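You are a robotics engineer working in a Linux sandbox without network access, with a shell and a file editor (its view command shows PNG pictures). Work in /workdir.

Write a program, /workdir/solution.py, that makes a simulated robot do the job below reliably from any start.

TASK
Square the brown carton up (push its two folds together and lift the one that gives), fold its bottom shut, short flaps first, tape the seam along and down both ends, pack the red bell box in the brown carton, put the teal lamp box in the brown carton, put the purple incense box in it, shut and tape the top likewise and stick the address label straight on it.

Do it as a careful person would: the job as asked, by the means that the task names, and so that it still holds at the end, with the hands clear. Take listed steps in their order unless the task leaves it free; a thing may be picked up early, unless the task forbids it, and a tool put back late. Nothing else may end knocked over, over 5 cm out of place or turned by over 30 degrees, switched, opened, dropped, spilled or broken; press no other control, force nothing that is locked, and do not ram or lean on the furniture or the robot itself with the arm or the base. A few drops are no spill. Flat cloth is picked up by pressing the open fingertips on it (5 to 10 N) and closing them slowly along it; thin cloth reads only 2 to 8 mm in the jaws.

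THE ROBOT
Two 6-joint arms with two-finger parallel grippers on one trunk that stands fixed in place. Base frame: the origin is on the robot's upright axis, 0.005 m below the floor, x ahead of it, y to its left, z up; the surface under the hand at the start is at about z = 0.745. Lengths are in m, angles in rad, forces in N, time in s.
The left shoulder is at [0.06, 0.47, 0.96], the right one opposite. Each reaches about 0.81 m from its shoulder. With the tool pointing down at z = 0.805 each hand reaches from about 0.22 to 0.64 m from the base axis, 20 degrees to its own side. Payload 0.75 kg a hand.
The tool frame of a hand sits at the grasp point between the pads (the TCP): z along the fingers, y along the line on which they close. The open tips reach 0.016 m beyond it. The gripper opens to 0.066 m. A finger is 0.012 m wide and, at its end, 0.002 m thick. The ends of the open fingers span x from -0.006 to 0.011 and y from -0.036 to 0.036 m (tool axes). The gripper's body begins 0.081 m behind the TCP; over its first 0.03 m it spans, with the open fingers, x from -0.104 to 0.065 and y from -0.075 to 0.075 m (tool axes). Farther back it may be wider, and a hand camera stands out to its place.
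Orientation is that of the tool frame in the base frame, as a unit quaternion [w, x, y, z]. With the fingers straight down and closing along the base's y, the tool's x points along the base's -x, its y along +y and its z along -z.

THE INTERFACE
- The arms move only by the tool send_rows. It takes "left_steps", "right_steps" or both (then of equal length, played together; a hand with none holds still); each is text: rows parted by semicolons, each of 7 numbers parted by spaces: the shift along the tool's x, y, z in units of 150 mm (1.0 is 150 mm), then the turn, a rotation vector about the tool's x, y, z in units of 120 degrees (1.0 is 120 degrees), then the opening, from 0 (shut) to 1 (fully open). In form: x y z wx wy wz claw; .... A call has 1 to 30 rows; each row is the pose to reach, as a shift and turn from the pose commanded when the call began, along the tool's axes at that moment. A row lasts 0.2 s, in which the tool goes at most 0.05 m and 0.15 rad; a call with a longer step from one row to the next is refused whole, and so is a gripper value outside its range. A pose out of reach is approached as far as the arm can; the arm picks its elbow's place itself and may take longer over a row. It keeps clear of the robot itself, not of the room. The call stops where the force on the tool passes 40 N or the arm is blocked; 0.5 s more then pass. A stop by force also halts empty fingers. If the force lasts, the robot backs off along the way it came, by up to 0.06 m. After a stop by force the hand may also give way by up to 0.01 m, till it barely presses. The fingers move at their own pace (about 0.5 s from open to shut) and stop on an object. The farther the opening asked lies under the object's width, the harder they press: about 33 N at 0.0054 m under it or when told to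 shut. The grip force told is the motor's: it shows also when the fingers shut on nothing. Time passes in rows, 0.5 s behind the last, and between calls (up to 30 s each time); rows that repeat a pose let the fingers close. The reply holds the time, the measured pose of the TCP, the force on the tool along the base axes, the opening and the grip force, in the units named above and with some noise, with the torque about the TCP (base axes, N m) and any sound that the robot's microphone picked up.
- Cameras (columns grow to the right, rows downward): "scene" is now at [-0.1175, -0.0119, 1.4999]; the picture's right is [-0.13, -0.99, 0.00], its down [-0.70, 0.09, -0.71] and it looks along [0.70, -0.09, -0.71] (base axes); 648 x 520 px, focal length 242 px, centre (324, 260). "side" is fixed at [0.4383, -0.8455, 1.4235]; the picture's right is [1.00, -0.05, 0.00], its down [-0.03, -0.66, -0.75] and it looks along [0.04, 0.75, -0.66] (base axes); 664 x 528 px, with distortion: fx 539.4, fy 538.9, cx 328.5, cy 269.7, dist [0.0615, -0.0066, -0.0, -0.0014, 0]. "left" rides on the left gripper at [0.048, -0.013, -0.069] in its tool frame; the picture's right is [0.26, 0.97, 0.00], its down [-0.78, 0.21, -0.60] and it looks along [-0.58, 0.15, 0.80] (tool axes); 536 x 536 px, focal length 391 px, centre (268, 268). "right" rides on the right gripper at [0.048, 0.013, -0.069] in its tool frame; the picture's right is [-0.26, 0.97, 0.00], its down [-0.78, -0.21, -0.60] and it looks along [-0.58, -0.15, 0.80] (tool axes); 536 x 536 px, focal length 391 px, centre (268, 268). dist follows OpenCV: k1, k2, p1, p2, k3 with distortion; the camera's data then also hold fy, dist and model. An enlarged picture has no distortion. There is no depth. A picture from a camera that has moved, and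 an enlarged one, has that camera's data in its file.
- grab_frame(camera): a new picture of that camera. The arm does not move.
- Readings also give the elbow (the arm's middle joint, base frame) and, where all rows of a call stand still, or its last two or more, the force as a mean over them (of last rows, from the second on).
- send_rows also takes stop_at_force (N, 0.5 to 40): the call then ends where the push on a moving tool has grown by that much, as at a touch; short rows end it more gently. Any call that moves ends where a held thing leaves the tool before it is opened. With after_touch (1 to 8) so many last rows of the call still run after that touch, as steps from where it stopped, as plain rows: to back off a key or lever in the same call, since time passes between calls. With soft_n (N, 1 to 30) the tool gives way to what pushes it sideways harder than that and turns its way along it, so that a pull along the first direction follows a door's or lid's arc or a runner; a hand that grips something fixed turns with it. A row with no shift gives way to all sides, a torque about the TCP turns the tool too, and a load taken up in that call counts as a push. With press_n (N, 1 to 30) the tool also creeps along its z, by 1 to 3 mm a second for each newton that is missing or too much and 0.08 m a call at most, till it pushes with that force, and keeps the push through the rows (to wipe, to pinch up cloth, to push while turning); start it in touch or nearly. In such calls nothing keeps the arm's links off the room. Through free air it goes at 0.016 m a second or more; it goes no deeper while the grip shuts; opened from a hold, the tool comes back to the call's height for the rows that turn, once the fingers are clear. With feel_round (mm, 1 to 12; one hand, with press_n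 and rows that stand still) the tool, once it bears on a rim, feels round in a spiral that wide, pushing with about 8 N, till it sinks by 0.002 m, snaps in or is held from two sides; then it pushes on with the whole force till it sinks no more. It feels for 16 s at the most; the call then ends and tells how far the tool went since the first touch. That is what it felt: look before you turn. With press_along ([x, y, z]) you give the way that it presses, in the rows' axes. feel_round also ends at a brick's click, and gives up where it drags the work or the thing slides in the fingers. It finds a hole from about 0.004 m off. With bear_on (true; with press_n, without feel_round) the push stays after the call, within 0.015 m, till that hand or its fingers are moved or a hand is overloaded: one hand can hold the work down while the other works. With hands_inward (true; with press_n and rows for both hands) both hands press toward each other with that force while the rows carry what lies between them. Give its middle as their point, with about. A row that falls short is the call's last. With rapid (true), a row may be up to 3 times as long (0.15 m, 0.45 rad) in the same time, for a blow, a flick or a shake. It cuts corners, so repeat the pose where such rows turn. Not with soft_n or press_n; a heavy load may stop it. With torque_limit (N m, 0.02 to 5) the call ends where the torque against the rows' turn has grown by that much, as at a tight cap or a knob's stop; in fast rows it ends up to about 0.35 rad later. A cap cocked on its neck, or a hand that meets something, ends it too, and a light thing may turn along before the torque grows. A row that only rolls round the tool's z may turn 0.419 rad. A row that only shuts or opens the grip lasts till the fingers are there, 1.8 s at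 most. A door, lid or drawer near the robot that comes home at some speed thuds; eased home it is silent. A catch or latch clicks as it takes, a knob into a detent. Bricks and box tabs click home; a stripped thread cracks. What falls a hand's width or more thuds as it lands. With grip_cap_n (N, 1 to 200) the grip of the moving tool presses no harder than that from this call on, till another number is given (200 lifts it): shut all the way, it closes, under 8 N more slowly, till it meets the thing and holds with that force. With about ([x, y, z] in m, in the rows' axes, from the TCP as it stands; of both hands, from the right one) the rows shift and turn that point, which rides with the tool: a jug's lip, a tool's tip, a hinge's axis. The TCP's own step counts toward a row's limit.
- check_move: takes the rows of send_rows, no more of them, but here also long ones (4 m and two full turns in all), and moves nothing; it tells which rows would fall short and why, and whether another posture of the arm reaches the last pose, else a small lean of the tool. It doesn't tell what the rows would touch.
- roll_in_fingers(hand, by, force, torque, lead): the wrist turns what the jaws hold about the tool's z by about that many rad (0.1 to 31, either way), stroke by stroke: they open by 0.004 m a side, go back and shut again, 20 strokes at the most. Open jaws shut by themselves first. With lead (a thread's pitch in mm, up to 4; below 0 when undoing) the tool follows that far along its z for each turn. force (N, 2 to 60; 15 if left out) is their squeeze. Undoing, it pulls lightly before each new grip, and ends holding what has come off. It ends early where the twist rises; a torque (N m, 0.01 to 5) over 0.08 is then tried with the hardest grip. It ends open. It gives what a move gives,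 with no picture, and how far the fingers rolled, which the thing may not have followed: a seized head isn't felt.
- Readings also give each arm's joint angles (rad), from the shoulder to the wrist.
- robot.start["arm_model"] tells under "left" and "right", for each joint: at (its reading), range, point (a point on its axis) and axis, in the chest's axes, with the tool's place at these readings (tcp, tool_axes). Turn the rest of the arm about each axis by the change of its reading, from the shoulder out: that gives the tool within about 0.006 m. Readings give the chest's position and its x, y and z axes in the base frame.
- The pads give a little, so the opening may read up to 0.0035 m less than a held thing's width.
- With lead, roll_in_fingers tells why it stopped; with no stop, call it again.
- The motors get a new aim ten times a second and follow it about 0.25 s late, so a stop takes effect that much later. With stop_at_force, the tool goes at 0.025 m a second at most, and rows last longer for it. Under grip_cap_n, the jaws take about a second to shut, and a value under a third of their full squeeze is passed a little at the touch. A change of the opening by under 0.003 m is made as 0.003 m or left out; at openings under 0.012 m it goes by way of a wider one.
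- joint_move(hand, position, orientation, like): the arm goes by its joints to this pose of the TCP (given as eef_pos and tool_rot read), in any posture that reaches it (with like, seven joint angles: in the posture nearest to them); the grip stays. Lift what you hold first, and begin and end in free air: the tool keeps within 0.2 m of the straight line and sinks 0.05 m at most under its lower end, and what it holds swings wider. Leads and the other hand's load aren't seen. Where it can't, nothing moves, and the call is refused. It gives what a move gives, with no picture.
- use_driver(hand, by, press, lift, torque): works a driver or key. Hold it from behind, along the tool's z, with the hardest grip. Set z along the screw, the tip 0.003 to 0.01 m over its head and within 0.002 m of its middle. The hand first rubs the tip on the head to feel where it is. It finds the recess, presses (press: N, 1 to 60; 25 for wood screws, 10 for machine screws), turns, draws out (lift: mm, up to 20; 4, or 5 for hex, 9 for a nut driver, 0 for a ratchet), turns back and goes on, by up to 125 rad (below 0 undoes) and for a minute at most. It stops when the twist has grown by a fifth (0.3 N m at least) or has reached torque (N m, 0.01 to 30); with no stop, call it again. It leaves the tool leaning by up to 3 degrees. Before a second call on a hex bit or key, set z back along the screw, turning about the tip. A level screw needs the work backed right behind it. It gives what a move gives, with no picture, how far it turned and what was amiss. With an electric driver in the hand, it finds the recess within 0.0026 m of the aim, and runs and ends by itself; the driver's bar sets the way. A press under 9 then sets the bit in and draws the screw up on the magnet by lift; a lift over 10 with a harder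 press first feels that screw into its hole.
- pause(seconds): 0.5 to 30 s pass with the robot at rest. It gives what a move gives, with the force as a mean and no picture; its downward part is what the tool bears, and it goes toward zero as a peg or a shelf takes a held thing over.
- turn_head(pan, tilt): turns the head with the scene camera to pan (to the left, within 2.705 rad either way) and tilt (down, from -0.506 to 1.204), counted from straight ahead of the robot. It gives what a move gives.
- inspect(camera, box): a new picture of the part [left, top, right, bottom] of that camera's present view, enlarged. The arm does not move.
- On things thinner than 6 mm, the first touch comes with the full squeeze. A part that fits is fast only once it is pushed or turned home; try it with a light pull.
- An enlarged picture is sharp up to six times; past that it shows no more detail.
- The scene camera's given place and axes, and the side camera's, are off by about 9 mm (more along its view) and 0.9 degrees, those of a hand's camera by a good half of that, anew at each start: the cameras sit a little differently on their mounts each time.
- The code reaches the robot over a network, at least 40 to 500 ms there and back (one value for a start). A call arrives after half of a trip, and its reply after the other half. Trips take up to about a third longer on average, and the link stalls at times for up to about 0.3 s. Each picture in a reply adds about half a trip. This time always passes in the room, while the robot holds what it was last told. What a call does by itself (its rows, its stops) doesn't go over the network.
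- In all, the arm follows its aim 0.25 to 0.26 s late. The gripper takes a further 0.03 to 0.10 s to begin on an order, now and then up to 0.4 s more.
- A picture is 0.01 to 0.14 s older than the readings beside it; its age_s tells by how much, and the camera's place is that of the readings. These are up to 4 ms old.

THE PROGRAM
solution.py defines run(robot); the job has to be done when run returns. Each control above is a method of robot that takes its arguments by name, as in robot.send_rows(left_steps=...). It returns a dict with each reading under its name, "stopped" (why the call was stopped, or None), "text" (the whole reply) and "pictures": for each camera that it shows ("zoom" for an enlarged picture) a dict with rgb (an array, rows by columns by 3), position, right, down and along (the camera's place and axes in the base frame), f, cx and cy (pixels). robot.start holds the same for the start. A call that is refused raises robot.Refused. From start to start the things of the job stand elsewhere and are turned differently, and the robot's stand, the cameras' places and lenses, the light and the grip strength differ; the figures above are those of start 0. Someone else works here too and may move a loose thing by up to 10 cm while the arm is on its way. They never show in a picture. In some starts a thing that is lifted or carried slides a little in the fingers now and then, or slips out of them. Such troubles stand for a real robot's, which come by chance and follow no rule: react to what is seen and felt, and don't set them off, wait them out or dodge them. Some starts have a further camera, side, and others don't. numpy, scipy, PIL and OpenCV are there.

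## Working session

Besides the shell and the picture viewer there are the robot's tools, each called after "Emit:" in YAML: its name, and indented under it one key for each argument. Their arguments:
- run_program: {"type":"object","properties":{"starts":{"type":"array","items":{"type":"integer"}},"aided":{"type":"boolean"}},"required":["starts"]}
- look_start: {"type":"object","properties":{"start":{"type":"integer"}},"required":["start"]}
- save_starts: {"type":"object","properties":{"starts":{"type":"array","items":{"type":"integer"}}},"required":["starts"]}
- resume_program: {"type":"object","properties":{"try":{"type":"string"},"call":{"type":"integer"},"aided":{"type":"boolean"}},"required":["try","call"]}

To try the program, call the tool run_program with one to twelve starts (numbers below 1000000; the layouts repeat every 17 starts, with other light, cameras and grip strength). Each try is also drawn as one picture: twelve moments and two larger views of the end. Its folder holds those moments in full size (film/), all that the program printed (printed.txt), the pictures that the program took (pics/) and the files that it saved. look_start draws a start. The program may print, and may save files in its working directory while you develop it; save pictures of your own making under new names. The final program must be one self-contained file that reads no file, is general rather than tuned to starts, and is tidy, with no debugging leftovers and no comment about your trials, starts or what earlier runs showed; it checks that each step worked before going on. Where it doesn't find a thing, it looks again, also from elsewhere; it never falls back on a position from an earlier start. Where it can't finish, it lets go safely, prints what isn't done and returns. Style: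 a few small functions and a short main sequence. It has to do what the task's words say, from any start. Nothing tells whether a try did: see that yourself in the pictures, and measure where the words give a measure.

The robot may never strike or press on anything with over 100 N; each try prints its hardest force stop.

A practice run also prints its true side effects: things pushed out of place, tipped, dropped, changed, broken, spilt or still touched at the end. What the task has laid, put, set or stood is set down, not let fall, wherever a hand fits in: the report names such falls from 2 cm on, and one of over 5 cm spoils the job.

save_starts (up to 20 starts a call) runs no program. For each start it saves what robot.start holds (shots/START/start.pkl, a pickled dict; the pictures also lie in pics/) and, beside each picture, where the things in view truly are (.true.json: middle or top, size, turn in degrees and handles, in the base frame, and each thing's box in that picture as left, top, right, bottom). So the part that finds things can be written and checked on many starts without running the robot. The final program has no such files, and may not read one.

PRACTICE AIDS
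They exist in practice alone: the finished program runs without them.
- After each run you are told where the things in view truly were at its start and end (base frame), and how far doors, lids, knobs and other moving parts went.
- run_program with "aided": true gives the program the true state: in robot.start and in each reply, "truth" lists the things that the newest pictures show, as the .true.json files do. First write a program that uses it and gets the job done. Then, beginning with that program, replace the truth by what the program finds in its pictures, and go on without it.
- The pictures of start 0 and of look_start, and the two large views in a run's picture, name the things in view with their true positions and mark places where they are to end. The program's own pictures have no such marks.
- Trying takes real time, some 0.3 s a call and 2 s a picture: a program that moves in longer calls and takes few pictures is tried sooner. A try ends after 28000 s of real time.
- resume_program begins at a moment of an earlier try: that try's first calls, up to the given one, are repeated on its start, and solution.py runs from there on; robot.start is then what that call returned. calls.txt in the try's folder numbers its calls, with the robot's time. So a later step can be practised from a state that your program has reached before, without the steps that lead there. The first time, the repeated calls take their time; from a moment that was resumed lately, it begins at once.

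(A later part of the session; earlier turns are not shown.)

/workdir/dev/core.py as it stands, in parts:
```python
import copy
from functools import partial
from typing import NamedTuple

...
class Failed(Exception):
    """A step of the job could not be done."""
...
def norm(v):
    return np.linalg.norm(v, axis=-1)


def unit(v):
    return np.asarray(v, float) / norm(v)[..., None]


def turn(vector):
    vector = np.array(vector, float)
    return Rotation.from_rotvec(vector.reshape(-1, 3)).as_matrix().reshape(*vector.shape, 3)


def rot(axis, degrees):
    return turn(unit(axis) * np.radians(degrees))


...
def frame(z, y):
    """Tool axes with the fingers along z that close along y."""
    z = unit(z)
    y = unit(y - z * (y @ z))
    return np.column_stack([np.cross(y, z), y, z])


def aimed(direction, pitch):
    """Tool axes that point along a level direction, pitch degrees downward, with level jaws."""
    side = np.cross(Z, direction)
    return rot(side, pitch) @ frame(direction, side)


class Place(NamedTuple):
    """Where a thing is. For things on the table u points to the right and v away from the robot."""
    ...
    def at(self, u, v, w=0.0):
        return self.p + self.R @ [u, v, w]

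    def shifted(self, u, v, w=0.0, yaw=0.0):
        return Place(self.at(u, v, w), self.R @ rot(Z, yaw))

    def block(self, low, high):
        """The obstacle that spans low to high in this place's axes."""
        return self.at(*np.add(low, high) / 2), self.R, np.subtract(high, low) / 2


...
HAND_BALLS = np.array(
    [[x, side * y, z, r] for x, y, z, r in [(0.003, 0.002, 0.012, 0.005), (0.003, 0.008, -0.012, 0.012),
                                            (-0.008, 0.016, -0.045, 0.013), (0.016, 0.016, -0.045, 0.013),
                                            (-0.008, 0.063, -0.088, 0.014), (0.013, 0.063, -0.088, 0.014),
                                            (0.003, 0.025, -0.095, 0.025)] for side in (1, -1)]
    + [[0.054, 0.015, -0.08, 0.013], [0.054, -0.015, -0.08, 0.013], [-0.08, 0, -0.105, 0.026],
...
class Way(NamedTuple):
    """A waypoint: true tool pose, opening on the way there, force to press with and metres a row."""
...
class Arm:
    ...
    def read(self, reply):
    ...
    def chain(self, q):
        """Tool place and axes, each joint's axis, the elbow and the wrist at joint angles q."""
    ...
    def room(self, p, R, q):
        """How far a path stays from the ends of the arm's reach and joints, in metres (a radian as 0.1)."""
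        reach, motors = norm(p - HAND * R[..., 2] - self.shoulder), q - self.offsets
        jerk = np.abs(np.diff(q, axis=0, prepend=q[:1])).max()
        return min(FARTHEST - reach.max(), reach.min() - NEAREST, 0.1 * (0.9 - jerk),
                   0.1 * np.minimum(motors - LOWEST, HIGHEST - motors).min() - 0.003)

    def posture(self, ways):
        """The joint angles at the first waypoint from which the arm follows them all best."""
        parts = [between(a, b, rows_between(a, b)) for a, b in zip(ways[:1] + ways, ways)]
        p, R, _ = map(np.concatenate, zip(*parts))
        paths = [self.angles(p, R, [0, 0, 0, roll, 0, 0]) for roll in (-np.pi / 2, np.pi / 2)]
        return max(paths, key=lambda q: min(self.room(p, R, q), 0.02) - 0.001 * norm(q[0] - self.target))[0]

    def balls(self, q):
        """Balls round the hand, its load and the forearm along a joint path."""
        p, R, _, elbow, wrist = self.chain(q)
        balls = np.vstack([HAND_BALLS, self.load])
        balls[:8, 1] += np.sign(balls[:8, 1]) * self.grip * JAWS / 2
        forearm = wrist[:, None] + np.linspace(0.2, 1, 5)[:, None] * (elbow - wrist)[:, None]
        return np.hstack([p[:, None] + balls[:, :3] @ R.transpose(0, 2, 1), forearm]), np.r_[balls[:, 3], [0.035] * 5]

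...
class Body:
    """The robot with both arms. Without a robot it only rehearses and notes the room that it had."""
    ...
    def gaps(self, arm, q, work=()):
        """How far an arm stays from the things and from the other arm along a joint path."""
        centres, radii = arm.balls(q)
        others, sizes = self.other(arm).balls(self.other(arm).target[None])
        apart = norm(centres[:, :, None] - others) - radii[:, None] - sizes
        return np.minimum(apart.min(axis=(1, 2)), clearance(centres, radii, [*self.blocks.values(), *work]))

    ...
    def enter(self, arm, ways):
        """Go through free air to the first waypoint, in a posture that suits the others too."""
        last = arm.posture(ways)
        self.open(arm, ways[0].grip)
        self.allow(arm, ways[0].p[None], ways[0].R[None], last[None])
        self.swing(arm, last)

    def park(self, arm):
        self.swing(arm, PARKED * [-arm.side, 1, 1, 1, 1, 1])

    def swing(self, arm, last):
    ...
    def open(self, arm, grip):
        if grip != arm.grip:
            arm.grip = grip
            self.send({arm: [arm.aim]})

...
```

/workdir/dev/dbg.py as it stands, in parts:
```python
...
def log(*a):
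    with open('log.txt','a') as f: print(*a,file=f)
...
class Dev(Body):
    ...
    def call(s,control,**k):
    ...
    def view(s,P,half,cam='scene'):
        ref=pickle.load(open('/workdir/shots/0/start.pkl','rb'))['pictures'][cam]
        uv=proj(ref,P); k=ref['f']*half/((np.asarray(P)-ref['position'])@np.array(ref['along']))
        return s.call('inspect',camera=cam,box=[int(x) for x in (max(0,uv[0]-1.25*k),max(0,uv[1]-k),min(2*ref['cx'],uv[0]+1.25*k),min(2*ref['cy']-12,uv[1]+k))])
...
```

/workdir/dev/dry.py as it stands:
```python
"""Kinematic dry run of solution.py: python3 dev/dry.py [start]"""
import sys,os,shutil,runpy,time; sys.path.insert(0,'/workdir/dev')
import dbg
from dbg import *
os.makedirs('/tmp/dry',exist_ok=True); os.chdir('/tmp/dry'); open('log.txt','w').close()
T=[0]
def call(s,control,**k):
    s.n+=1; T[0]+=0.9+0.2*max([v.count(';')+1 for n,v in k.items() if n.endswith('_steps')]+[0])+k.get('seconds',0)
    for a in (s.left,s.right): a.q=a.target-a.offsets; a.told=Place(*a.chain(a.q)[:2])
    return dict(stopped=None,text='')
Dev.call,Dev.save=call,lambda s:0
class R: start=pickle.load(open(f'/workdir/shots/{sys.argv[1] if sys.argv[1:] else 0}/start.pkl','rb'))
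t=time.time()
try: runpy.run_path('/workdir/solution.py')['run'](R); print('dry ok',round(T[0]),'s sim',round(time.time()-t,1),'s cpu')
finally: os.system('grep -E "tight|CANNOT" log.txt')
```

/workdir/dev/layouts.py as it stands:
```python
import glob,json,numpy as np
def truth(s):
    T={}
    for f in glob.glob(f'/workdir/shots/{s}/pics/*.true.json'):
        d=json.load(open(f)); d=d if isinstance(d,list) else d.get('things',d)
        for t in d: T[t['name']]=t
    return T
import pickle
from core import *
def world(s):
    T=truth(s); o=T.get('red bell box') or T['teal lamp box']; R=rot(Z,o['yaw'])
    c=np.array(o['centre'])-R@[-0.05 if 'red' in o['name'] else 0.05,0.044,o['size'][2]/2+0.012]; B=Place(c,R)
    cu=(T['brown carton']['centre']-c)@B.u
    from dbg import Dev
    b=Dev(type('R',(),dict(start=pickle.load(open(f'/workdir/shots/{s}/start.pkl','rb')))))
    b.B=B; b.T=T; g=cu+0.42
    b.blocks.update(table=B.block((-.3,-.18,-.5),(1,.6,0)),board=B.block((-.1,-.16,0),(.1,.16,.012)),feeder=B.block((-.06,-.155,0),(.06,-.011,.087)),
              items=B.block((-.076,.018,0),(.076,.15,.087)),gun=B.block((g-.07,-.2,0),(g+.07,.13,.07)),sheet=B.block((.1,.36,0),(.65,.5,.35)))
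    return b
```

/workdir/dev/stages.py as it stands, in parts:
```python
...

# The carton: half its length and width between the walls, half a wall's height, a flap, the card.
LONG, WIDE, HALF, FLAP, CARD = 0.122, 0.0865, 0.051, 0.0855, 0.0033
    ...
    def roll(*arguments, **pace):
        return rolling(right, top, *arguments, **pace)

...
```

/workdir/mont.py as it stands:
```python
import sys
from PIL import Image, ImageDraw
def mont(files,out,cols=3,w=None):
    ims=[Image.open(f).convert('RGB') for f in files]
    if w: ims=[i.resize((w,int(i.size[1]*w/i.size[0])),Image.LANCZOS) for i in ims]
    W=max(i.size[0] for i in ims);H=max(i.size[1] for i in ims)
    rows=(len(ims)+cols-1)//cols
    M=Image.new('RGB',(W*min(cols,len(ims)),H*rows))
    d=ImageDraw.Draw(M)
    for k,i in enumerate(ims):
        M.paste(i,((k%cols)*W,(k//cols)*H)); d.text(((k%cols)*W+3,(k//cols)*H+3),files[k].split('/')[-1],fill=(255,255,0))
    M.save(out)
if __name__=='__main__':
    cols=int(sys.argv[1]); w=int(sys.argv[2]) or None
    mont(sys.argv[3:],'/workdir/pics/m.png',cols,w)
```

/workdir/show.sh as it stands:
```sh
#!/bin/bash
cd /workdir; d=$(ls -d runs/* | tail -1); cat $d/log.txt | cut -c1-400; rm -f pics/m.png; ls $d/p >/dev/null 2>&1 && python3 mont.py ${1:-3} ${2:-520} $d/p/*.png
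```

View /workdir/pics/m.png

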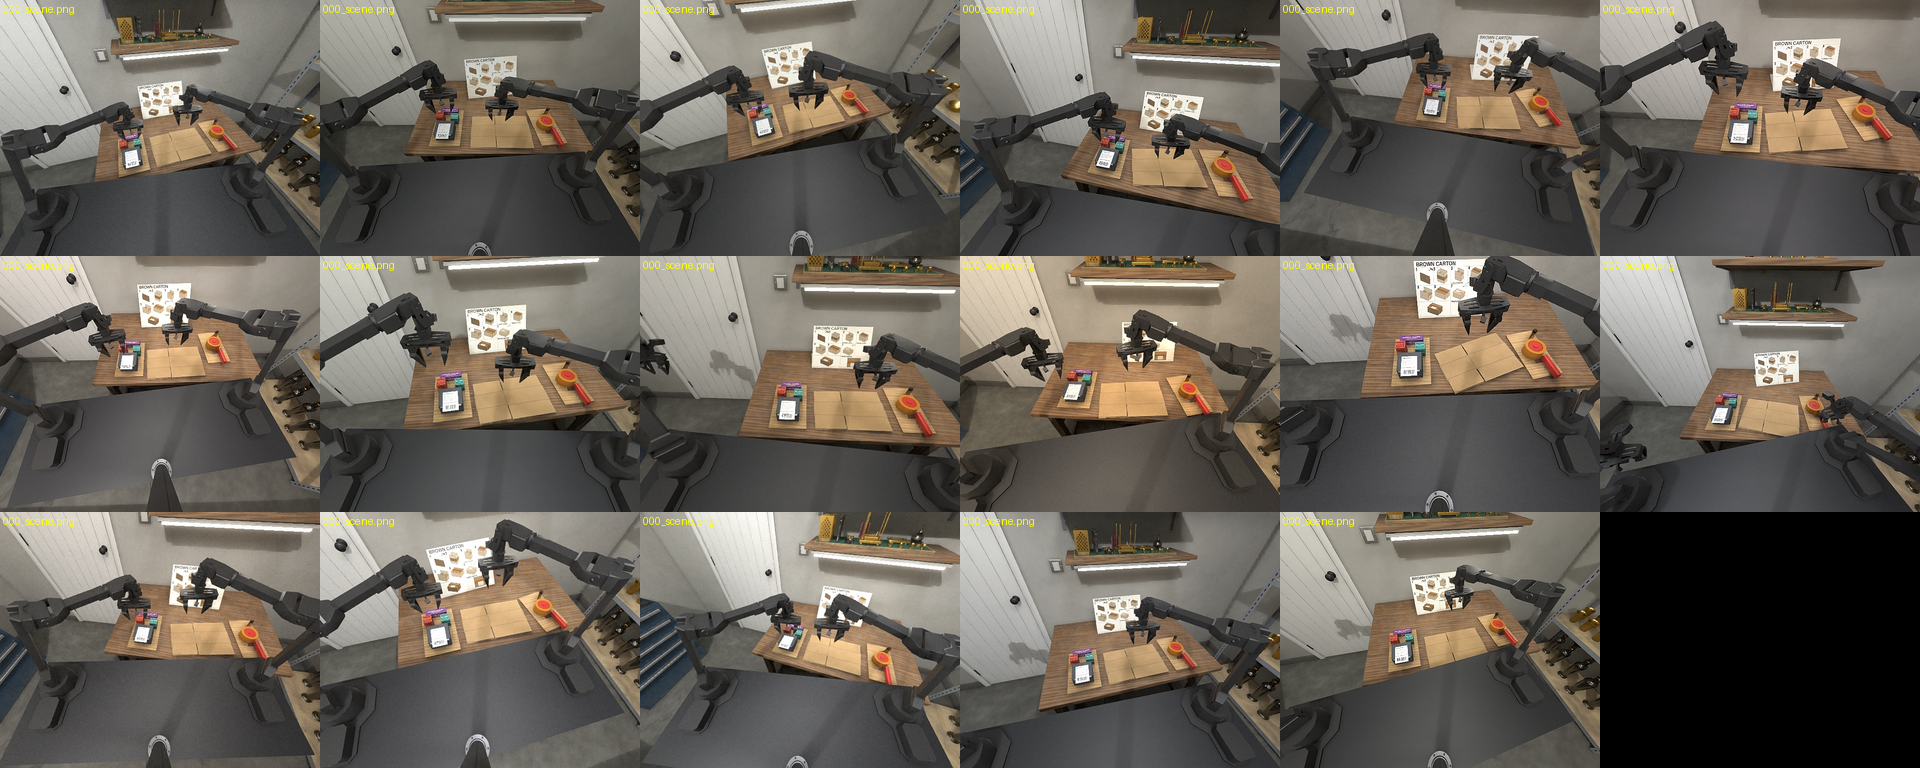

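```bash
cd /workdir; python3 - <<'E'
import sys; sys.path.insert(0,'dev')
from dbg import *
from layouts import *
import collections
A=collections.defaultdict(list)
for s in range(17):
    T=truth(s); c=T['brown carton']; 
    d=np.array(T['brown carton right wall']['centre'])-c['centre'] if 'brown carton right wall' in T else rot(Z,c['yaw'])@X
    R=rot(Z,np.degrees(np.arctan2(d[1],d[0]))); o=np.array(c['centre'])
    for n,t in T.items():
        if n.startswith('brown'): A[n].append(np.r_[(t['centre']-o)@R,(t.get('pivot',o)-o)@R,t.get('size',[0,0,0]),t.get('now',0)])
for n,a in sorted(A.items()): print(n[13:].ljust(20),len(a),(np.mean(a,0)*1000).round(1))
T=truth(0)
for n,t in T.items():
    if not n.startswith('brown'): print({k:v for k,v in t.items() if k!='box'})
S=pickle.load(open('runs/065_start0/states.pkl','rb'))
for k in (237,):
  T=S[k]['truth']; c=T['brown carton']; o=(np.array(c['centre'])+T['brown carton back wall']['centre'])/2; R=rot(Z,c['yaw'])
  for n,t in sorted(T.items()):
    if n.startswith('brown') and t['n']>k-3: print(n[13:].ljust(20),((t['centre']-o)@R*1000).round(1),((t.get('pivot',o)-o)@R*1000).round(1),t.get('size'),t.get('now'))
T=S[max(S)]['truth']
for n in T:
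    if 'gun' in n or 'sheet' in n: print({k:v for k,v in T[n].items() if k!='box'})
print(open('runs/065_start0/p/413_scene.json').read()); print({k:v for k,v in pickle.load(open('shots/0/start.pkl','rb'))['pictures']['scene'].items() if k!='rgb'}); print(cv2.imread('runs/065_start0/p/413_scene.png').shape)
E
```

```text
Traceback (most recent call last):
  File "<stdin>", line 11, in <module>
KeyError: 'centre'
```

```bash
cd /workdir; python3 - <<'E'
import sys; sys.path.insert(0,'dev')
from dbg import *
from layouts import *
import collections
A=collections.defaultdict(list)
for s in range(17):
    T=truth(s); c=T['brown carton']; 
    d=np.array(T['brown carton right wall']['centre'])-c['centre'] if 'brown carton right wall' in T else rot(Z,c['yaw'])@X
    R=rot(Z,np.degrees(np.arctan2(d[1],d[0]))); o=np.array(c['centre'])
    for n,t in T.items():
        if n.startswith('brown') and 'centre' in t: A[n].append(np.r_[(t['centre']-o)@R,(t.get('pivot',o)-o)@R,t.get('size',[0,0,0])])
for n,a in sorted(A.items()): print(n[13:].ljust(20),len(a),(np.mean(a,0)*1000).round(1))
T=truth(0)
for n,t in T.items():
    if not n.startswith('brown'): print(n,t['size'],t['foot_top_z'])
S=pickle.load(open('runs/065_start0/states.pkl','rb'))
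for k in (237,):
  T=S[k]['truth']; c=T['brown carton']; o=(np.array(c['centre'])+T['brown carton back wall']['centre'])/2; R=rot(Z,c['yaw'])
  for n,t in sorted(T.items()):
    if n.startswith('brown') and t['n']>k-3 and 'centre' in t: print(n[13:].ljust(20),((t['centre']-o)@R*1000).round(1),((t.get('pivot',o)-o)@R*1000).round(1),t.get('size'),t.get('now'))
T=S[max(S)]['truth']
for n in T:
    if 'gun' in n or 'sheet' in n: print({k:v for k,v in T[n].items() if k!='box'})
print(open('runs/065_start0/p/413_scene.json').read()); print({k:v for k,v in pickle.load(open('shots/0/start.pkl','rb'))['pictures']['scene'].items() if k!='rgb'}); print(cv2.imread('runs/065_start0/p/413_scene.png').shape)
E
```

```text
                     17 [  0.   0.   0.   0.   0.   0. 240. 101.   4.]
back bottom flap     17 [169.8 -93.9   9.8 169.8 -50.7   9.8   0.    0.    0. ]
back top flap        8 [170.1  93.7   9.6 170.2  50.7   9.6   0.    0.    0. ]
back wall            17 [169.9  -0.2   9.8 289.9  -0.2   7.9   0.    0.    0. ]
front bottom flap    17 [  0.  -93.7   0.   -0.1 -50.7   0.    0.    0.    0. ]
front top flap       12 [ 0.3 94.   0.   0.2 50.7  0.   0.   0.   0. ]
left bottom flap     16 [-35.2 -89.8   6.9 -35.2 -46.7   6.9   0.    0.    0. ]
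left top flap        14 [-34.9  90.    6.9 -35.1  46.8   6.9   0.    0.    0. ]
left wall            16 [-35.2   0.1   6.9  49.9   0.2   8.1   0.    0.    0. ]
right bottom flap    13 [204.7 -90.1   3.  205.  -47.    3.    0.    0.    0. ]
right top flap       1 [205.3  89.6   3.  204.6  46.6   3.    0.    0.    0. ]
right wall           10 [205.2   0.    3.  120.1  -0.    1.5   0.    0.    0. ]
red bell box [0.05, 0.05, 0.075] [0.757, 0.832]
teal lamp box [0.052, 0.052, 0.06] [0.757, 0.817]
purple incense box [0.13, 0.042, 0.036] [0.757, 0.793]
address label [0.076, 0.114, 0.0] [0.831, 0.833]
label feeder [0.12, 0.118, 0.075] [0.757, 0.832]
order board [0.2, 0.32, 0.012] [0.745, 0.757]
                     [-2.9 87.   0. ] [0. 0. 0.] [0.24, 0.101, 0.004] None
back bottom flap     [  2.7 -43.5 -50. ] [  2.9 -87.  -50. ] None 90.2
back top flap        [  2.9 -87.   94. ] [  2.9 -87.   51. ] None 0.0
back wall            [  2.9 -87.    0. ] [122.6 -85.7   0. ] None 92.2
front bottom flap    [ -2.7  43.5 -50. ] [ -2.9  87.  -50. ] None 90.1
front top flap       [-3.1 86.  94. ] [-2.9 87.  51. ] None 0.4
left bottom flap     [-79.2   1.9 -47. ] [-121.9    0.6  -47. ] None 89.9
left top flap        [-120.9    0.4   90. ] [-121.9    0.6   47. ] None 1.2
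left wall            [-121.9    0.6    0. ] [-117.1  -84.2    0. ] None 87.8
right bottom flap    [ 78.2  -1.8 -45. ] [121.9  -0.6 -47. ] None 91.9
right top flap       [121.9  -0.6  90. ] [121.9  -0.6  47. ] None 0.0
right wall           [121.9  -0.6   0. ] [117.1  84.2   0. ] None 87.8
{'name': 'red tape gun', 'centre': [0.463, -0.558, 0.786], 'size': [0.307, 0.125, 0.058], 'yaw': 8.0, 'tilt': 0, 'foot_top_z': [0.757, 0.815], 'handles': [[0.373, -0.588, 0.786]], 'n': 415}
{'name': 'tape gun board', 'centre': [0.49, -0.55, 0.751], 'size': [0.17, 0.32, 0.012], 'yaw': -82.0, 'tilt': 0, 'foot_top_z': [0.745, 0.757], 'n': 415}
{"position": [-0.1175, -0.0119, 1.4999], "right": [-0.132, -0.9913, 0.0], "down": [-0.702, 0.0935, -0.7061], "along": [0.6999, -0.0932, -0.7082], "f": 2066.1, "cx": 17.1, "cy": -38.4, "age_s": 0.033}
{'position': array([-0.1175, -0.0119,  1.4999]), 'right': array([-0.1321, -0.9912,  0.    ]), 'down': array([-0.702 ,  0.0935, -0.7061]), 'along': array([ 0.6999, -0.0933, -0.7082]), 'f': 242.3, 'cx': 324.0, 'cy': 260.0, 'age_s': 0.015}
(520, 648, 3)
```

```bash
cd /workdir; cat > solution.py <<'E'
import sys; sys.path.insert(0,'/workdir/dev')
from dbg import *
def run(robot):
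    b=Dev(robot); l,r=b.left,b.right
    t=robot.turn_head(pan=-0.2,tilt=0.9); log(t['text'],list(t['pictures']))
    t=robot.turn_head(pan=-0.133,tilt=0.787)
    b.park(l); b.park(r); G=Place(np.array([0.364,-0.585,0.786]),rot(Z,8))
    b.view(G.at(.09,.01),0.15); b.view(G.at(.09,.01),0.15,'side')
    b.enter(r,[Way(G.at(.0,.0,.22),aimed(G.u,110),1)]); b.call('grab_frame',camera='right')
    b.enter(r,[Way(G.at(.09,.2,.12),aimed(-G.v,75),1)]); b.call('grab_frame',camera='right')
E
python3 dev/dry.py 2>&1| tail -2
```

```text
      ^^^^^^^^^^^^^^^
AttributeError: type object 'R' has no attribute 'turn_head'
```

Emit:
run_program:
  starts: [0]
  aided: true

```text
start 0: the program ran to its end; ended at 26 s after 17 calls; force stops 0; side effects: none; picture: runs/066_start0/film.png
truly, at the start (base frame, m): brown carton middle [0.411, -0.132, 0.747], turned -82.0 degrees; red bell box middle [0.431, 0.189, 0.794], turned -82.0 degrees; brown carton inside top [0.367, -0.138, 0.833], turned -82.0 degrees; teal lamp box middle [0.445, 0.09, 0.787], turned -82.0 degrees; purple incense box middle [0.522, 0.151, 0.775], turned -82.0 degrees; address label middle [0.3, 0.12, 0.832], turned -82.0 degrees; label feeder middle [0.325, 0.124, 0.794], turned -82.0 degrees; order board middle [0.394, 0.133, 0.751], turned -82.0 degrees; brown carton back bottom flap middle [0.342, -0.313, 0.756], turned to 0.0 degrees (shut 90.0, open 0.0); brown carton front bottom flap middle [0.318, -0.145, 0.747], turned to 0.0 degrees (shut 90.0, open 0.0); brown carton back wall middle [0.435, -0.3, 0.756], turned to 178.0 degrees (shut 90.0, open 0.0); brown carton left bottom flap middle [0.317, -0.11, 0.753], turned to 0.0 degrees (shut 90.0, open 0.0); brown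 carton left wall middle [0.406, -0.097, 0.753], turned to 2.0 degrees (shut 90.0, open 0.0); brown carton right bottom flap middle [0.351, -0.348, 0.75], turned to -0.0 degrees (shut 90.0, open 0.0); brown carton right wall middle [0.44, -0.335, 0.75], turned to 2.0 degrees (shut 90.0, open 0.0); brown carton left top flap middle [0.495, -0.085, 0.753], turned to 0.0 degrees (shut 90.0, open 0.0)
truly, at the end (base frame, m): brown carton middle [0.411, -0.132, 0.747], turned -82.0 degrees; red bell box middle [0.431, 0.189, 0.794], turned -82.0 degrees; brown carton inside top [0.367, -0.138, 0.833], turned -82.0 degrees; teal lamp box middle [0.445, 0.09, 0.787], turned -82.0 degrees; purple incense box middle [0.522, 0.151, 0.775], turned -82.0 degrees; address label middle [0.3, 0.12, 0.832], turned -82.0 degrees; brown carton right wall middle [0.44, -0.335, 0.75], turned to 2.0 degrees (shut 90.0, open 0.0); brown carton back wall middle [0.435, -0.3, 0.756], turned to 178.0 degrees (shut 90.0, open 0.0); brown carton right bottom flap middle [0.351, -0.348, 0.75], turned to -0.0 degrees (shut 90.0, open 0.0); brown carton back bottom flap middle [0.342, -0.313, 0.756], turned to 0.0 degrees (shut 90.0, open 0.0); brown carton right top flap middle [0.529, -0.322, 0.75], turned to -0.0 degrees (shut 90.0, open 0.0); brown carton back top flap middle [0.528, -0.287, 0.756], turned to 0.0 degrees (shut 90.0, open 0.0); red tape gun middle [0.454, -0.555, 0.786], turned 8.0 degrees; tape gun board middle [0.49, -0.55, 0.751], turned -82.0 degrees; brown carton front bottom flap middle [0.318, -0.145, 0.747], turned to 0.0 degrees (shut 90.0, open 0.0); brown carton front top flap middle [0.504, -0.119, 0.747], turned to 0.0 degrees (shut 90.0, open 0.0)
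truly, parts that move: brown carton back bottom flap turns from 90 (shut) to 0 (open) degrees: 0 at the start, 0 to 0 on the way, 0 at the end; brown carton front bottom flap turns from 90 (shut) to 0 (open) degrees: 0 at the start, 0 to 0 on the way, 0 at the end; brown carton back wall turns from 90 (shut) to 0 (open) degrees: 178 at the start, 178 to 178 on the way, 178 at the end; brown carton left bottom flap turns from 90 (shut) to 0 (open) degrees: 0 at the start, 0 to 0 on the way, 0 at the end; brown carton left wall turns from 90 (shut) to 0 (open) degrees: 2 at the start, 2 to 2 on the way, 2 at the end; brown carton right bottom flap turns from 90 (shut) to 0 (open) degrees: -0 at the start, -0 to -0 on the way, -0 at the end; brown carton right wall turns from 90 (shut) to 0 (open) degrees: 2 at the start, 2 to 2 on the way, 2 at the end; brown carton left top flap turns from 90 (shut) to 0 (open) degrees: 0 at the start, 0 to 0 on the way, 0 at the end
```

```bash
cd /workdir; ./show.sh 2 700 | tail -5
```

```text
right_joint angles: [0.712, 0.147, 0.0, 1.463, 0.002, 1.545, 0.709]
right_elbow: [0.138, -0.4029, 1.2481]
chest position: [-0.0001, -0.0001, 0.96]
chest axes: [[1.0, 0.0, 0.0], [0.0, 1.0, 0.0], [0.0, 0.0, 1.0]]
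head pan, tilt: [-0.201, 0.901] []
```

View /workdir/pics/m.png

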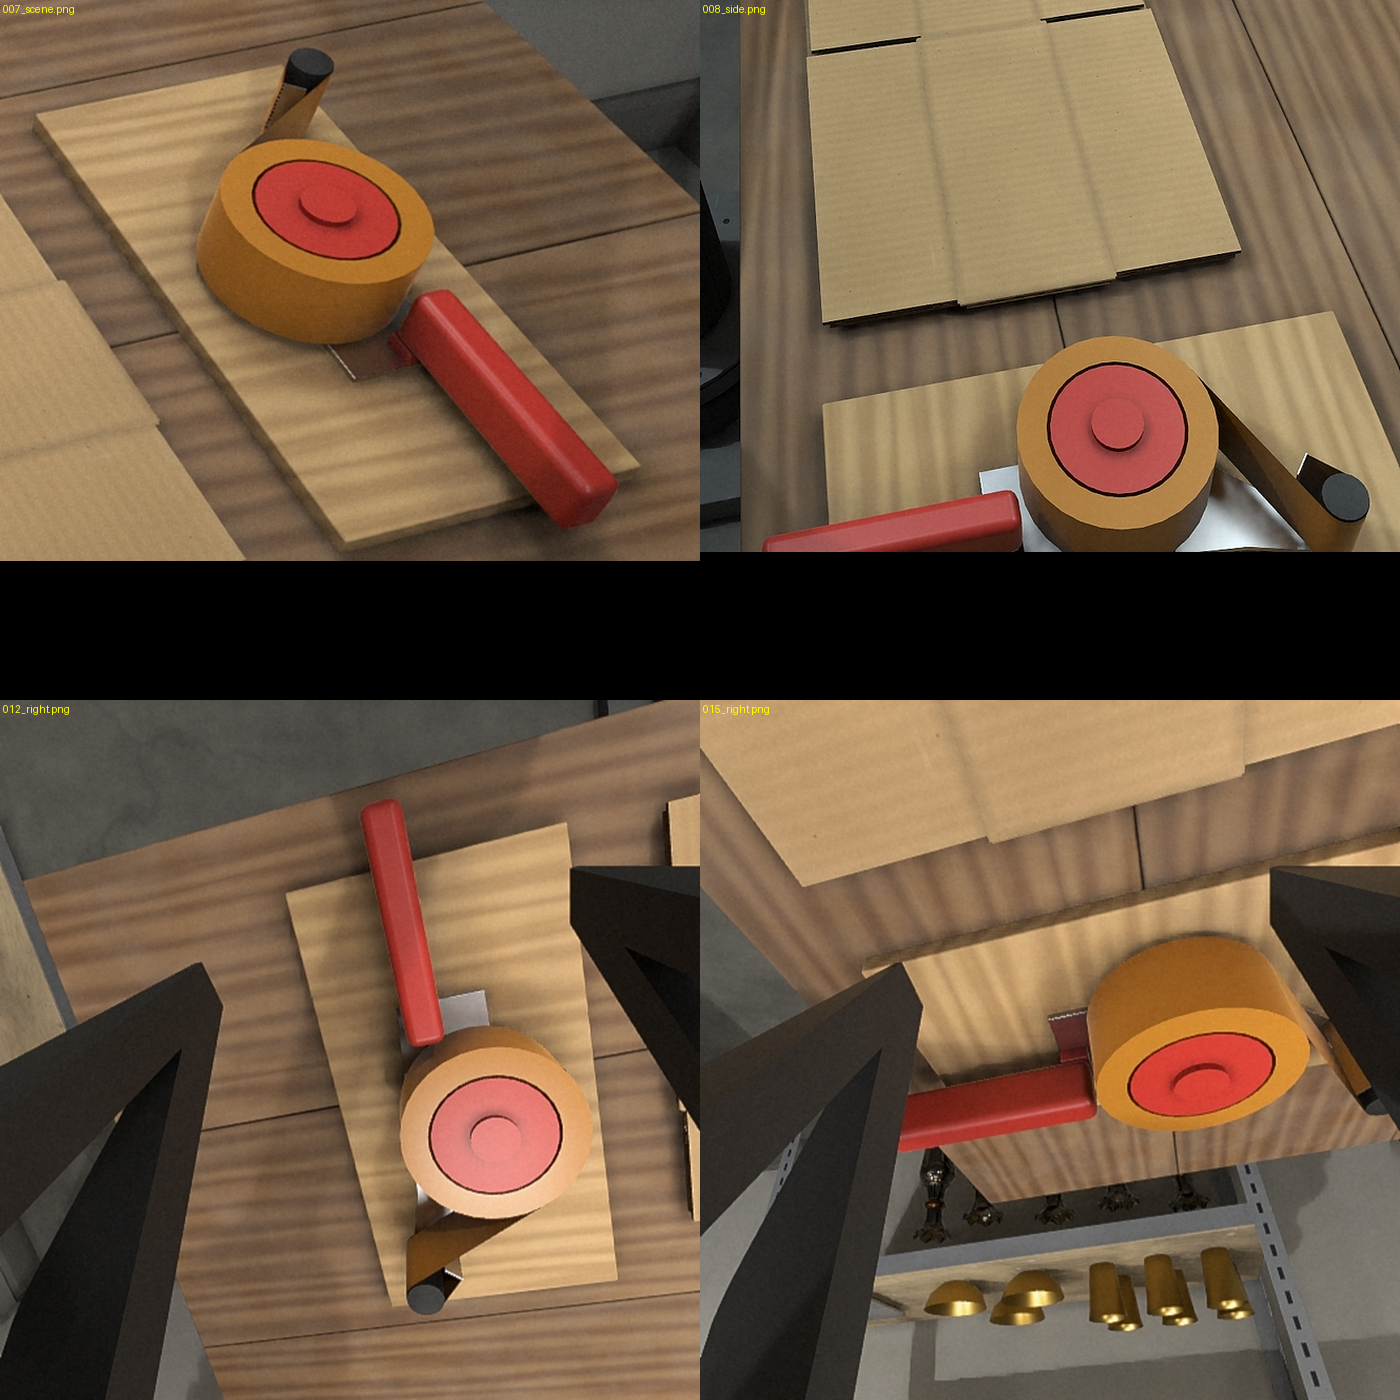

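```bash
cd /workdir; python3 - <<'E'
s=open('dev/core.py').read()
s=s.replace('''    def block(self, low, high):''','''    def turned(self, axis, degrees):
        return Place(self.p, self.R @ rot(axis, degrees))

    def nudged(self, change):
        """This place shifted and turned (by a rotation vector) along its own axes."""
        return Place(self.at(*change[:3]), self.R @ turn(change[3:]))

    def __matmul__(self, inner):
        return Place(self.at(*inner.p), self.R @ inner.R)

    def within(self, outer):
        return Place((self.p - outer.p) @ outer.R, outer.R.T @ self.R)

    def block(self, low, high):''').replace("The obstacle that spans","The block that spans").replace("import copy\n","import copy\nimport itertools\n")
open('dev/core.py','w').write(s)
E
cat > dev/sight.py <<'E'
from core import *

# ---------------------------------------------------------------- shapes of the things, as lists of blocks

# The carton: half its inner length and width, half a wall's height, a flap's length, the card.
LONG, WIDE, HALF, FLAP, CARD = 0.12, 0.085, 0.0507, 0.086, 0.0035
OPEN, SHUT, UNKNOWN = (0,) * 4, (90,) * 4, (None,) * 4
BOARD = 0.012
# In the gun's axes (from the middle of its handle: toward the roller, toward the roll, up as it lies).
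ROLL, ROLLER, ROLLER_RADIUS = np.array([0.113, 0.0225, 0]), np.array([0.234, -0.033, 0]), 0.0125


class Item(NamedTuple):
    name: str
    size: tuple
    hue: float


ITEMS = [Item("red bell box", (0.05, 0.05, 0.075), 355), Item("teal lamp box", (0.052, 0.052, 0.06), 180),
         Item("purple incense box", (0.13, 0.042, 0.036), 285)]


def standing(place, length, width, height):
    return place.block((-length / 2, -width / 2, 0), (length / 2, width / 2, height))


def ring(place, radius):
    return [place.turned(Z, angle).block((-0.004, radius, 0), (0.004, radius, 0)) for angle in range(0, 360, 20)]


def carton_shape(top, angle=90, upper=OPEN, lower=OPEN):
    """top is the middle of the opening, angle that of the near left corner. Flaps count near, right, far, left."""
    blocks, slant = [], WIDE * rot(Z, angle) @ X
    for k, (middle, heading) in enumerate([(-slant, 0), (LONG * X, angle), (slant, 180), (-LONG * X, 180 + angle)]):
        wall = top.shifted(*middle[:2], -HALF, heading).shifted(0, -CARD / 2)
        half, hinge = (WIDE, HALF - 0.004) if k % 2 else (LONG, HALF)
        blocks.append(wall.block((-half, -CARD / 2, -hinge), (half, CARD / 2, hinge)))
        for end, fold in ((1, upper[k]), (-1, lower[k])):
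            if fold is not None:
                flap = wall.shifted(0, 0, end * hinge).turned(X, end * (90 - fold))
                blocks.append(flap.block((0.003 - half, 0, -CARD / 2), (half - 0.003, FLAP, CARD / 2)))
    return blocks


def lying_shape(mat, angle=90, upper=OPEN, lower=OPEN):
    """The carton on its side with an opening toward the robot. mat is the table under the lowest wall's middle."""
    rise = WIDE * rot(Y, -angle) @ X
    return carton_shape(mat.shifted(rise[0], -HALF, CARD + rise[2]).turned(X, 90), angle, upper, lower)


def flat_shape(mat):
    return lying_shape(mat, 2)


def board_shape(board):
    return [standing(board, 0.2, 0.32, BOARD), *label_shape(board.shifted(0, -0.096, 0.087))]


def label_shape(label):
    return [standing(label, 0.076, 0.114, 0), standing(label.shifted(0, 0.026, -0.075), 0.118, 0.116, 0.074)]


def gun_shape(gun):
    face = gun.shifted(*ROLL + 0.024 * Z)
    return [gun.block((-0.058, -0.01, -0.015), (0.058, 0.01, 0.015)), *ring(face, 0.0575), *ring(face, 0.04),
            *ring(gun.shifted(*ROLLER + 0.025 * Z), ROLLER_RADIUS)]


# ---------------------------------------------------------------- sight

class View(NamedTuple):
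    """A picture with its camera: place (axes right, down, along), focal length and centre."""
    place: Place
    f: float
    centre: np.ndarray
    rgb: np.ndarray

    def pixels(self, points):
        seen = (points - self.place.p) @ self.place.R
        return self.centre + self.f * seen[..., :2] / np.maximum(seen[..., 2:], 0.01)

    def scale(self, point):
        """Pixels to a metre at a point."""
        return self.f / ((point - self.place.p) @ self.place.R[:, 2])

    def slopes(self, blur):
        """The colours' change from pixel to pixel, across and down, as a share of the brightness there."""
        soft = cv2.GaussianBlur(self.rgb.astype(np.float32), (0, 0), blur)
        light = cv2.GaussianBlur(soft.sum(axis=2), (0, 0), 20)[..., None] + 40
        return [slope / light for slope in np.gradient(soft, axis=(1, 0))]

    def patch(self, hue, around, reach):
        """The middle of the largest patch of a hue within reach of a point, taken to lie at that point's height."""
        hsv = cv2.cvtColor(cv2.blur(self.rgb, (3, 3)).astype(np.float32), cv2.COLOR_RGB2HSV)
        rows, columns = np.indices(hsv.shape[:2])
        rays = np.dstack([columns - self.centre[0], rows - self.centre[1], 0 * rows + self.f]) @ self.place.R.T
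        points = self.place.p + rays * (around[2] - self.place.p[2]) / np.minimum(rays[..., 2:], -1)
        mask = (np.abs((hsv[..., 0] - hue + 180) % 360 - 180) < (12 if hue > 340 else 35)) & (hsv[..., 1] > 0.35)
        mask &= (hsv[..., 2] > 30) & (norm(points - around) < reach)
        size = 1 + int(0.008 * self.scale(around))
        count, patches = cv2.connectedComponents(cv2.dilate(cv2.medianBlur(mask.astype(np.uint8), 3), np.ones((size, size))))
        areas = np.bincount(patches[mask], minlength=count + 1)[1:]
        if areas.max() > (0.02 * self.scale(around)) ** 2:
            return points[mask & (patches == areas.argmax() + 1)].mean(axis=0)


def outline(view, blocks, hiders):
    """Points on the blocks' edges that the camera sees, with the edges' normals in the picture and their blocks."""
    spots = []
    for k, (_, _, half) in enumerate(blocks):
        for along, corner in itertools.product(range(3), [(0, 1, 1), (0, 1, -1), (0, -1, 1), (0, -1, -1)]):
            count = int(half[along] / 0.003)
            spots += [(k, along, *np.roll(np.r_[(2 * n + 1) / count - 1, corner[1:]], along) * half) for n in range(count)]
    spots = np.unique(spots, axis=0)
    owners, along, spots = spots[:, 0].astype(int), spots[:, 1].astype(int), spots[:, 2:]
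    points = on_blocks(blocks, owners, spots)
    middles, axes, halves = map(np.array, zip(*blocks, *hiders))
    inside = np.einsum("nbi,bij->nbj", points[:, None] - middles, axes)
    toward = np.einsum("ni,bij->nbj", view.place.p - points, axes) + 1e-9
    hull = np.sign(toward) * (halves - 0.0002)
    hidden = np.maximum(((-hull - inside) / toward).max(axis=2), 0) < np.minimum(((hull - inside) / toward).min(axis=2), 1)
    joined = (np.abs(inside) < halves + 0.0002).all(axis=2)[:, :len(blocks)].sum(axis=1) > 1
    pixels = view.pixels(points)
    normals = unit(view.pixels(points + 0.001 * axes[owners, :, along]) - pixels)[:, ::-1] * [1, -1]
    shown = ~hidden.any(axis=1) & ~joined & ((pixels > 3) & (pixels < np.array(view.rgb.shape[1::-1]) - 4)).all(axis=1)
    return owners[shown], spots[shown], normals[shown]


def on_blocks(blocks, owners, spots):
    middles, axes, _ = map(np.array, zip(*blocks))
    return middles[owners] + np.einsum("nij,nj->ni", axes[owners], spots)


class Edges:
    """The picture's edges next to a shape's outline, looked for about reach metres to both sides."""

    def __init__(self, view, blocks, hiders, reach):
        owners, spots, normals = outline(view, blocks, hiders)
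        if len(spots) < 20:
            raise Failed("a thing is hidden from the camera")
        points = on_blocks(blocks, owners, spots)
        steps = np.linspace(-2.5, 2.5, 101)
        self.width = max(reach * view.scale(points.mean(axis=0)), 1.0)
        lines = view.pixels(points)[:, None] + self.width * steps[:, None] * normals[:, None]
        across, down = (cv2.remap(slope, lines.astype(np.float32), None, cv2.INTER_CUBIC)
                        for slope in view.slopes(0.8 + self.width / 10))
        strength = norm(across * normals[:, None, :1] + down * normals[:, None, 1:])
        peaks = (strength > 0.003) & (strength >= np.roll(strength, 1, 1)) & (strength >= np.roll(strength, -1, 1))
        appeal = peaks * np.sqrt(strength) * np.exp(-steps ** 2 / 2) * (np.abs(steps) < 2.4)
        found = appeal.any(axis=1)
        self.sought, self.owners, self.spots, self.normals = len(spots), owners[found], spots[found], normals[found]
        self.pixels = lines[found, appeal[found].argmax(axis=1)]

    def misfit(self, view, blocks):
        """How far each edge lies from the outline, in widths of the search."""
        off = view.pixels(on_blocks(blocks, self.owners, self.spots)) - self.pixels
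        return (off * self.normals).sum(axis=1) / self.width


def search(view, shape, guess, hiders, reach, yaw, forms):
    """The place and form, on a grid round a guess, at which a shape's outline meets most edges."""
    scale = view.scale(guess.p)
    across, down = view.slopes(max(1.0, 0.0012 * scale))
    spread = np.ones((1 + 2 * round(0.0015 * scale),) * 2)
    planes = np.array([np.pad(cv2.dilate(np.tanh(norm(across * np.cos(a) + down * np.sin(a)) * scale / 30), spread), 1)
                       for a in np.arange(8) * np.pi / 8])
    steps = np.arange(-reach, reach + 0.002, 0.004)
    shifts = np.array([(u, v, 0) for u in steps for v in steps])
    best = (-1, guess, forms[0])
    for form in forms:
        blocks = shape(guess, *form)
        owners, spots, normals = outline(view, blocks, hiders)
        some = slice(None, None, 1 + len(spots) // 250)
        points = (on_blocks(blocks, owners[some], spots[some]) - guess.p) @ guess.R
        angles = np.arctan2(normals[some, 1], normals[some, 0])
        for turned in np.linspace(-yaw, yaw, 1 + 2 * round(yaw / 1.5)) if len(points) else []:
            pixels = view.pixels(guess.p + (points @ rot(Z, turned).T + shifts[:, None]) @ guess.R.T)
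            columns, rows = np.clip(pixels + 1.5, 0, np.array(planes.shape[:0:-1]) - 1).astype(int).T
            scores = planes[np.round((angles - np.radians(turned)) * 8 / np.pi).astype(int)[:, None] % 8, rows, columns].mean(axis=0)
            if scores.max() > best[0]:
                best = scores.max(), guess.shifted(*shifts[scores.argmax()], turned), form
    return best[1:]


def refine(view, shape, place, form, hiders, free=(0, 1, 5)):
    """Fit a shape's place, in the free ones of its six ways, and its form to the picture's edges."""
    def changed(x):
        return place.nudged(x[:len(free)] @ np.eye(6)[list(free)]), *(form + 100 * x[len(free):])

    x = np.zeros(len(free) + len(form))
    for reach in (0.006, 0.006, 0.003, 0.0015, 0.001) if len(free) == 6 else (0.003, 0.0015, 0.001):
        edges = Edges(view, shape(*changed(x)), hiders, reach)
        x = least_squares(lambda x: np.r_[edges.misfit(view, shape(*changed(x))), x], x, loss="cauchy", f_scale=0.5).x
    share = (np.abs(edges.misfit(view, shape(*changed(x)))) < 1).sum() / edges.sought
    return changed(x), share, edges


class Eyes:
    """The cameras, with what is known of how they sit on their mounts."""

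    def __init__(self, body):
        self.body = body
        self.mounts = {camera: np.zeros(6) for camera in ("scene", "left", "right")}
        self.face(-0.2, 0.9)

    def face(self, pan, tilt):
        self.body.call("turn_head", pan=pan, tilt=tilt)
        self.wide = self.take("grab_frame", camera="scene")

    def take(self, control, **arguments):
        """A picture with its camera's place as told."""
        picture, = self.body.call(control, **arguments)["pictures"].values()
        axes = Rotation.from_matrix(np.column_stack([picture["right"], picture["down"], picture["along"]])).as_matrix()
        return View(Place(np.array(picture["position"]), axes), picture["f"],
                    np.array([picture["cx"], picture["cy"]]) - 0.5, picture["rgb"])

    def zoom(self, blocks, margin):
        """An enlarged picture of some blocks from the head."""
        corners = [middle + axes @ ((half + margin) * signs) for middle, axes, half in blocks
                   for signs in itertools.product((-1, 1), repeat=3)]
        pixels, size = self.wide.pixels(np.array(corners)), np.array(self.wide.rgb.shape[1::-1])
        half = size / 2 * np.clip((np.ptp(pixels, axis=0) / size).max(), 0.15, 1)
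        middle = np.clip((pixels.min(axis=0) + pixels.max(axis=0)) / 2, half, size - half)
        view = self.take("inspect", camera="scene", box=np.r_[middle - half, middle + half].astype(int).tolist())
        return view._replace(place=view.place.nudged(self.mounts["scene"]))

    def hiders(self):
        balls = [zip(centres[0], radii) for arm in (self.body.left, self.body.right)
                 for centres, radii in [arm.balls(arm.q[None] + arm.offsets, loaded=False)]]
        return [self.body.blocks["platform"]] + [(c, np.eye(3), np.full(3, r)) for c, r in itertools.chain(*balls)]
E
python3 - <<'E'
s=open('/workdir/dev/core.py').read()
s=s.replace("def balls(self, q):","def balls(self, q, loaded=True):").replace("np.vstack([HAND_BALLS, self.load])","np.vstack([HAND_BALLS, self.load[:None if loaded else 0]])")
open('/workdir/dev/core.py','w').write(s)
E
```

```text
(no output)
```

```bash
cd /workdir; cat >> dev/sight.py <<'E'

    def fit(self, shape, guess, reach, yaw, forms=((),)):
        """A thing's place and form near a guess, and the share of its outline that the picture bears out."""
        view, hiders = self.zoom(shape(guess, *forms[0]) + shape(guess, *forms[-1]), reach), self.hiders()
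        found, share, edges = refine(view, shape, *search(view, shape, guess, hiders, reach, yaw, forms), hiders)
        self.last = view, edges
        return found, share


# ---------------------------------------------------------------- calibration

def viewpoints(body, arm, camera, target, count=9):
    """Joint angles, far apart from each other, at which a hand's camera looks at a point."""
    chance, hand, found = np.random.default_rng(1), arm.told.within(camera), []
    for _ in range(500):
        sight = rot(Z, chance.uniform(0, 360)) @ rot(X, chance.uniform(0, 45)) @ -Z
        p, R = Place(target - chance.uniform(0.33, 0.44) * sight, frame(sight, X)).turned(Z, chance.uniform(0, 360)) @ hand
        q = arm.posture([Way(p, R, 1)])[None]
        if arm.room(p[None], R[None], q) > 0.02 and body.gaps(arm, q) > 0.06 and abs(q[0, 4]) > 0.3:
            found.append(q[0])
    chosen, weights = [arm.target], np.array([3, 3, 3, 1, 2, 0.7])
    for _ in range(min(count, len(found))):
        chosen.append(max(found, key=lambda q: norm(weights * (chosen - q)).min()))
    return sorted(chosen[1:], key=lambda q: q[5])


def sightings(body, eyes, arm, mat):
    """The flat carton's edges as a hand's camera sees them from several sides."""
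    camera = eyes.take("grab_frame", camera=arm.name).place
    for q in viewpoints(body, arm, camera, mat.at(WIDE, 0)):
        body.swing(arm, q)
        view, hiders = eyes.take("grab_frame", camera=arm.name), eyes.hiders()
        _, share, edges = refine(view, flat_shape, *search(view, flat_shape, mat, hiders, 0.06, 9, [()]), hiders, range(6))
        if share > 0.35:
            yield arm, arm.q, view.place.within(arm.told), view, edges
    body.park(arm)


def calibrate(body, eyes, mat):
    """Find the joints' offsets, the cameras' mounts and the carton's place that make all its pictures agree."""
    overview, outlines = eyes.last
    seen = [*sightings(body, eyes, body.right, mat), *sightings(body, eyes, body.left, mat)]
    if len(seen) < 14:
        raise Failed("the hands' cameras do not see the carton")
    spreads = np.array([[0.05] * 6] * 2 + [[0.005] * 3 + [0.006] * 3] * 2 + [[0.008] * 3 + [0.012] * 3, [1, 1, 1, 0, 0, 1]])

    def misfits(x):
        body.left.offsets, body.right.offsets, *mounts, change = x.reshape(6, 6) * spreads
        eyes.mounts = dict(zip(("left", "right", "scene"), mounts))
        blocks = flat_shape(mat.nudged(change))
        parts = [outlines.misfit(overview._replace(place=overview.place.nudged(mounts[2])), blocks)]
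        for arm, q, mount, view, edges in seen:
            camera = Place(*arm.chain(q + arm.offsets)[:2]) @ mount.nudged(eyes.mounts[arm.name])
            parts.append(edges.misfit(view._replace(place=camera), blocks))
        return np.concatenate(parts)

    x = np.zeros(36)
    for slack in (20, 3, 0.5):
        x = least_squares(lambda x: np.r_[slack * np.arctan(misfits(x) / slack), 2 * x], x).x
    if np.median(np.abs(misfits(x))) > 1:
        raise Failed("the cameras disagree about the carton")
    for arm in (body.left, body.right):
        arm.target = arm.q + arm.offsets
    return mat.nudged(x[30:] * spreads[5])
E
cat > dev/rec.py <<'E'
"""Record / replay robot replies (practice only)."""
import pickle,os,time,copy
import numpy as np
from sight import *
import sight
np.set_printoptions(precision=4, suppress=True, linewidth=200)
def log(*a):
    with open('log.txt','a') as f: print(*a,file=f)
class Rec:
    def __init__(s,robot,n=0):
        s.robot,s.start,s.Refused,s.n,s.truth=robot,robot.start,robot.Refused,n,{}; s.f=open('replies.pkl','wb'); s.keep('start',{},s.start)
    def keep(s,name,k,r):
        if s.f: pickle.dump((name,k,r),s.f); s.f.flush()
        s.time=r.get('time_s',getattr(s,'time',0))
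        for t in r.get('truth') or []: s.truth[t['name']]=dict(t,n=s.n)
    time=0
    def __getattr__(s,name):
        if name.startswith('_'): raise AttributeError(name)
        def f(**k):
            try: r=getattr(s.robot,name)(**k)
            except s.Refused as e: log(f'[{s.n}] REFUSED',name,e); raise
            s.n+=1; s.keep(name,k,r)
            extra=[l for l in r['text'].split('\n') if not l.startswith(('left_','right_','chest','head pan','time_s','left joints allow','right joints allow','taken','stops so far','stopped in')) and 'of its own' not in l]
            if extra or r['stopped']: log(f'[{s.n}] {name}:',r['stopped'],extra)
            return r
        return f
class Tape:
    Refused=KeyError
    def __init__(s,run):
        s.all=[]; f=open(f'/workdir/runs/{run}/replies.pkl','rb')
        try:
            while 1: s.all.append(pickle.load(f))
        except EOFError: pass
        s.start=s.all[0][2]; s.i=0
    def __getattr__(s,name):
        if name.startswith('_'): raise AttributeError(name)
        def f(**k):
            pic=lambda n:n in('inspect','grab_frame')
            if pic(name):
                s.i+=1
                while not pic(s.all[s.i][0]): s.i+=1
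                return s.all[s.i][2]
            while s.i+1<len(s.all) and not pic(s.all[s.i+1][0]): s.i+=1
            return next(r for n,_,r in s.all[s.i::-1] if not pic(n))
        return f
def az(P): return np.degrees(np.arctan2(P.R[1,0],P.R[0,0]))
def draw(view,blocks,hiders,name,edges=None):
    im=np.ascontiguousarray(view.rgb[...,::-1]); o,sp,n=outline(view,blocks,hiders)
    for p in view.pixels(on_blocks(blocks,o,sp)): cv2.circle(im,tuple((p*16).astype(int).tolist()),12,(255,0,0),-1,cv2.LINE_AA,4)
    os.makedirs(os.path.dirname(name),exist_ok=True); cv2.imwrite(name,im)
E
cat > solution.py <<'E'
import sys; sys.path.insert(0,'/workdir/dev')
from rec import *
def run(robot):
    R=Rec(robot); body=Body(R); body.blocks['table']=Place(np.zeros(3),np.eye(3)).block((0.2,-1,0),(1.2,1,0.86))
    body.park(body.left); body.park(body.right); eyes=Eyes(body)
    rf=sight.refine
    def refine(view,shape,*a):
        out=rf(view,shape,*a); draw(view,shape(*out[0]),a[2],f'p/{R.n:03d}.png'); log(R.n,'share',round(out[1],2),out[2].sought); return out
    sight.refine=refine
    def cmp(tag,P,name,key='centre',mod=90):
        t=R.truth[name]; log(tag,((P.p-np.ravel(t[key]))*1000).round(1),round((az(P)-t['yaw']+45)%90-45,1))
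    teal=eyes.wide.patch(ITEMS[1].hue,np.array([0.5,0.1,0.79]),0.35)
    (board,),_=eyes.fit(board_shape,Place(np.r_[teal[:2],0.745],rot(Z,-90)).shifted(-0.05,-0.044),0.03,20); cmp('board',board.shifted(0,0,.006),'order board')
    (mat,),_=eyes.fit(flat_shape,board.shifted(0.275,-0.035),0.07,24); cmp('mat',mat.shifted(0,0,.00175),'brown carton')
    body.blocks['sheet']=board.block((.1,.36,0),(.65,.5,.35))
    t0=time.process_time(); mat=calibrate(body,eyes,mat); cmp('mat',mat.shifted(0,0,.00175),'brown carton'); log('cpu',time.process_time()-t0)
    for a in (body.left,body.right): log(np.degrees(a.offsets).round(2))
    for k,m in eyes.mounts.items(): log(k,(m[:3]*1000).round(1),np.degrees(m[3:]).round(2))
    (board,),_=eyes.fit(board_shape,Place(np.r_[board.p[:2],mat.p[2]],board.R),0.04,3); cmp('board',board.shifted(0,0,.006),'order board')
    (gun,),_=eyes.fit(gun_shape,board.shifted(0.7,-0.1,0.041,90),0.1,25); cmp('gun',gun,'red tape gun','handles')
    sight.refine=rf
E
python3 - <<'E'
import sys; sys.path.insert(0,'/workdir/dev')
from layouts import *
for s in range(17):
    T=truth(s); o=T['order board']; B=Place(np.array(o['centre']),rot(Z,o['yaw'])); g=T.get('red tape gun'); gb=T.get('tape gun board')
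    if g: print(s,((g['handles'][0]-B.p)@B.R).round(3),g['yaw']-o['yaw'], gb and ((gb['centre']-B.p)@B.R).round(3))
E
```

```text
Traceback (most recent call last):
  File "<stdin>", line 4, in <module>
KeyError: 'order board'
```

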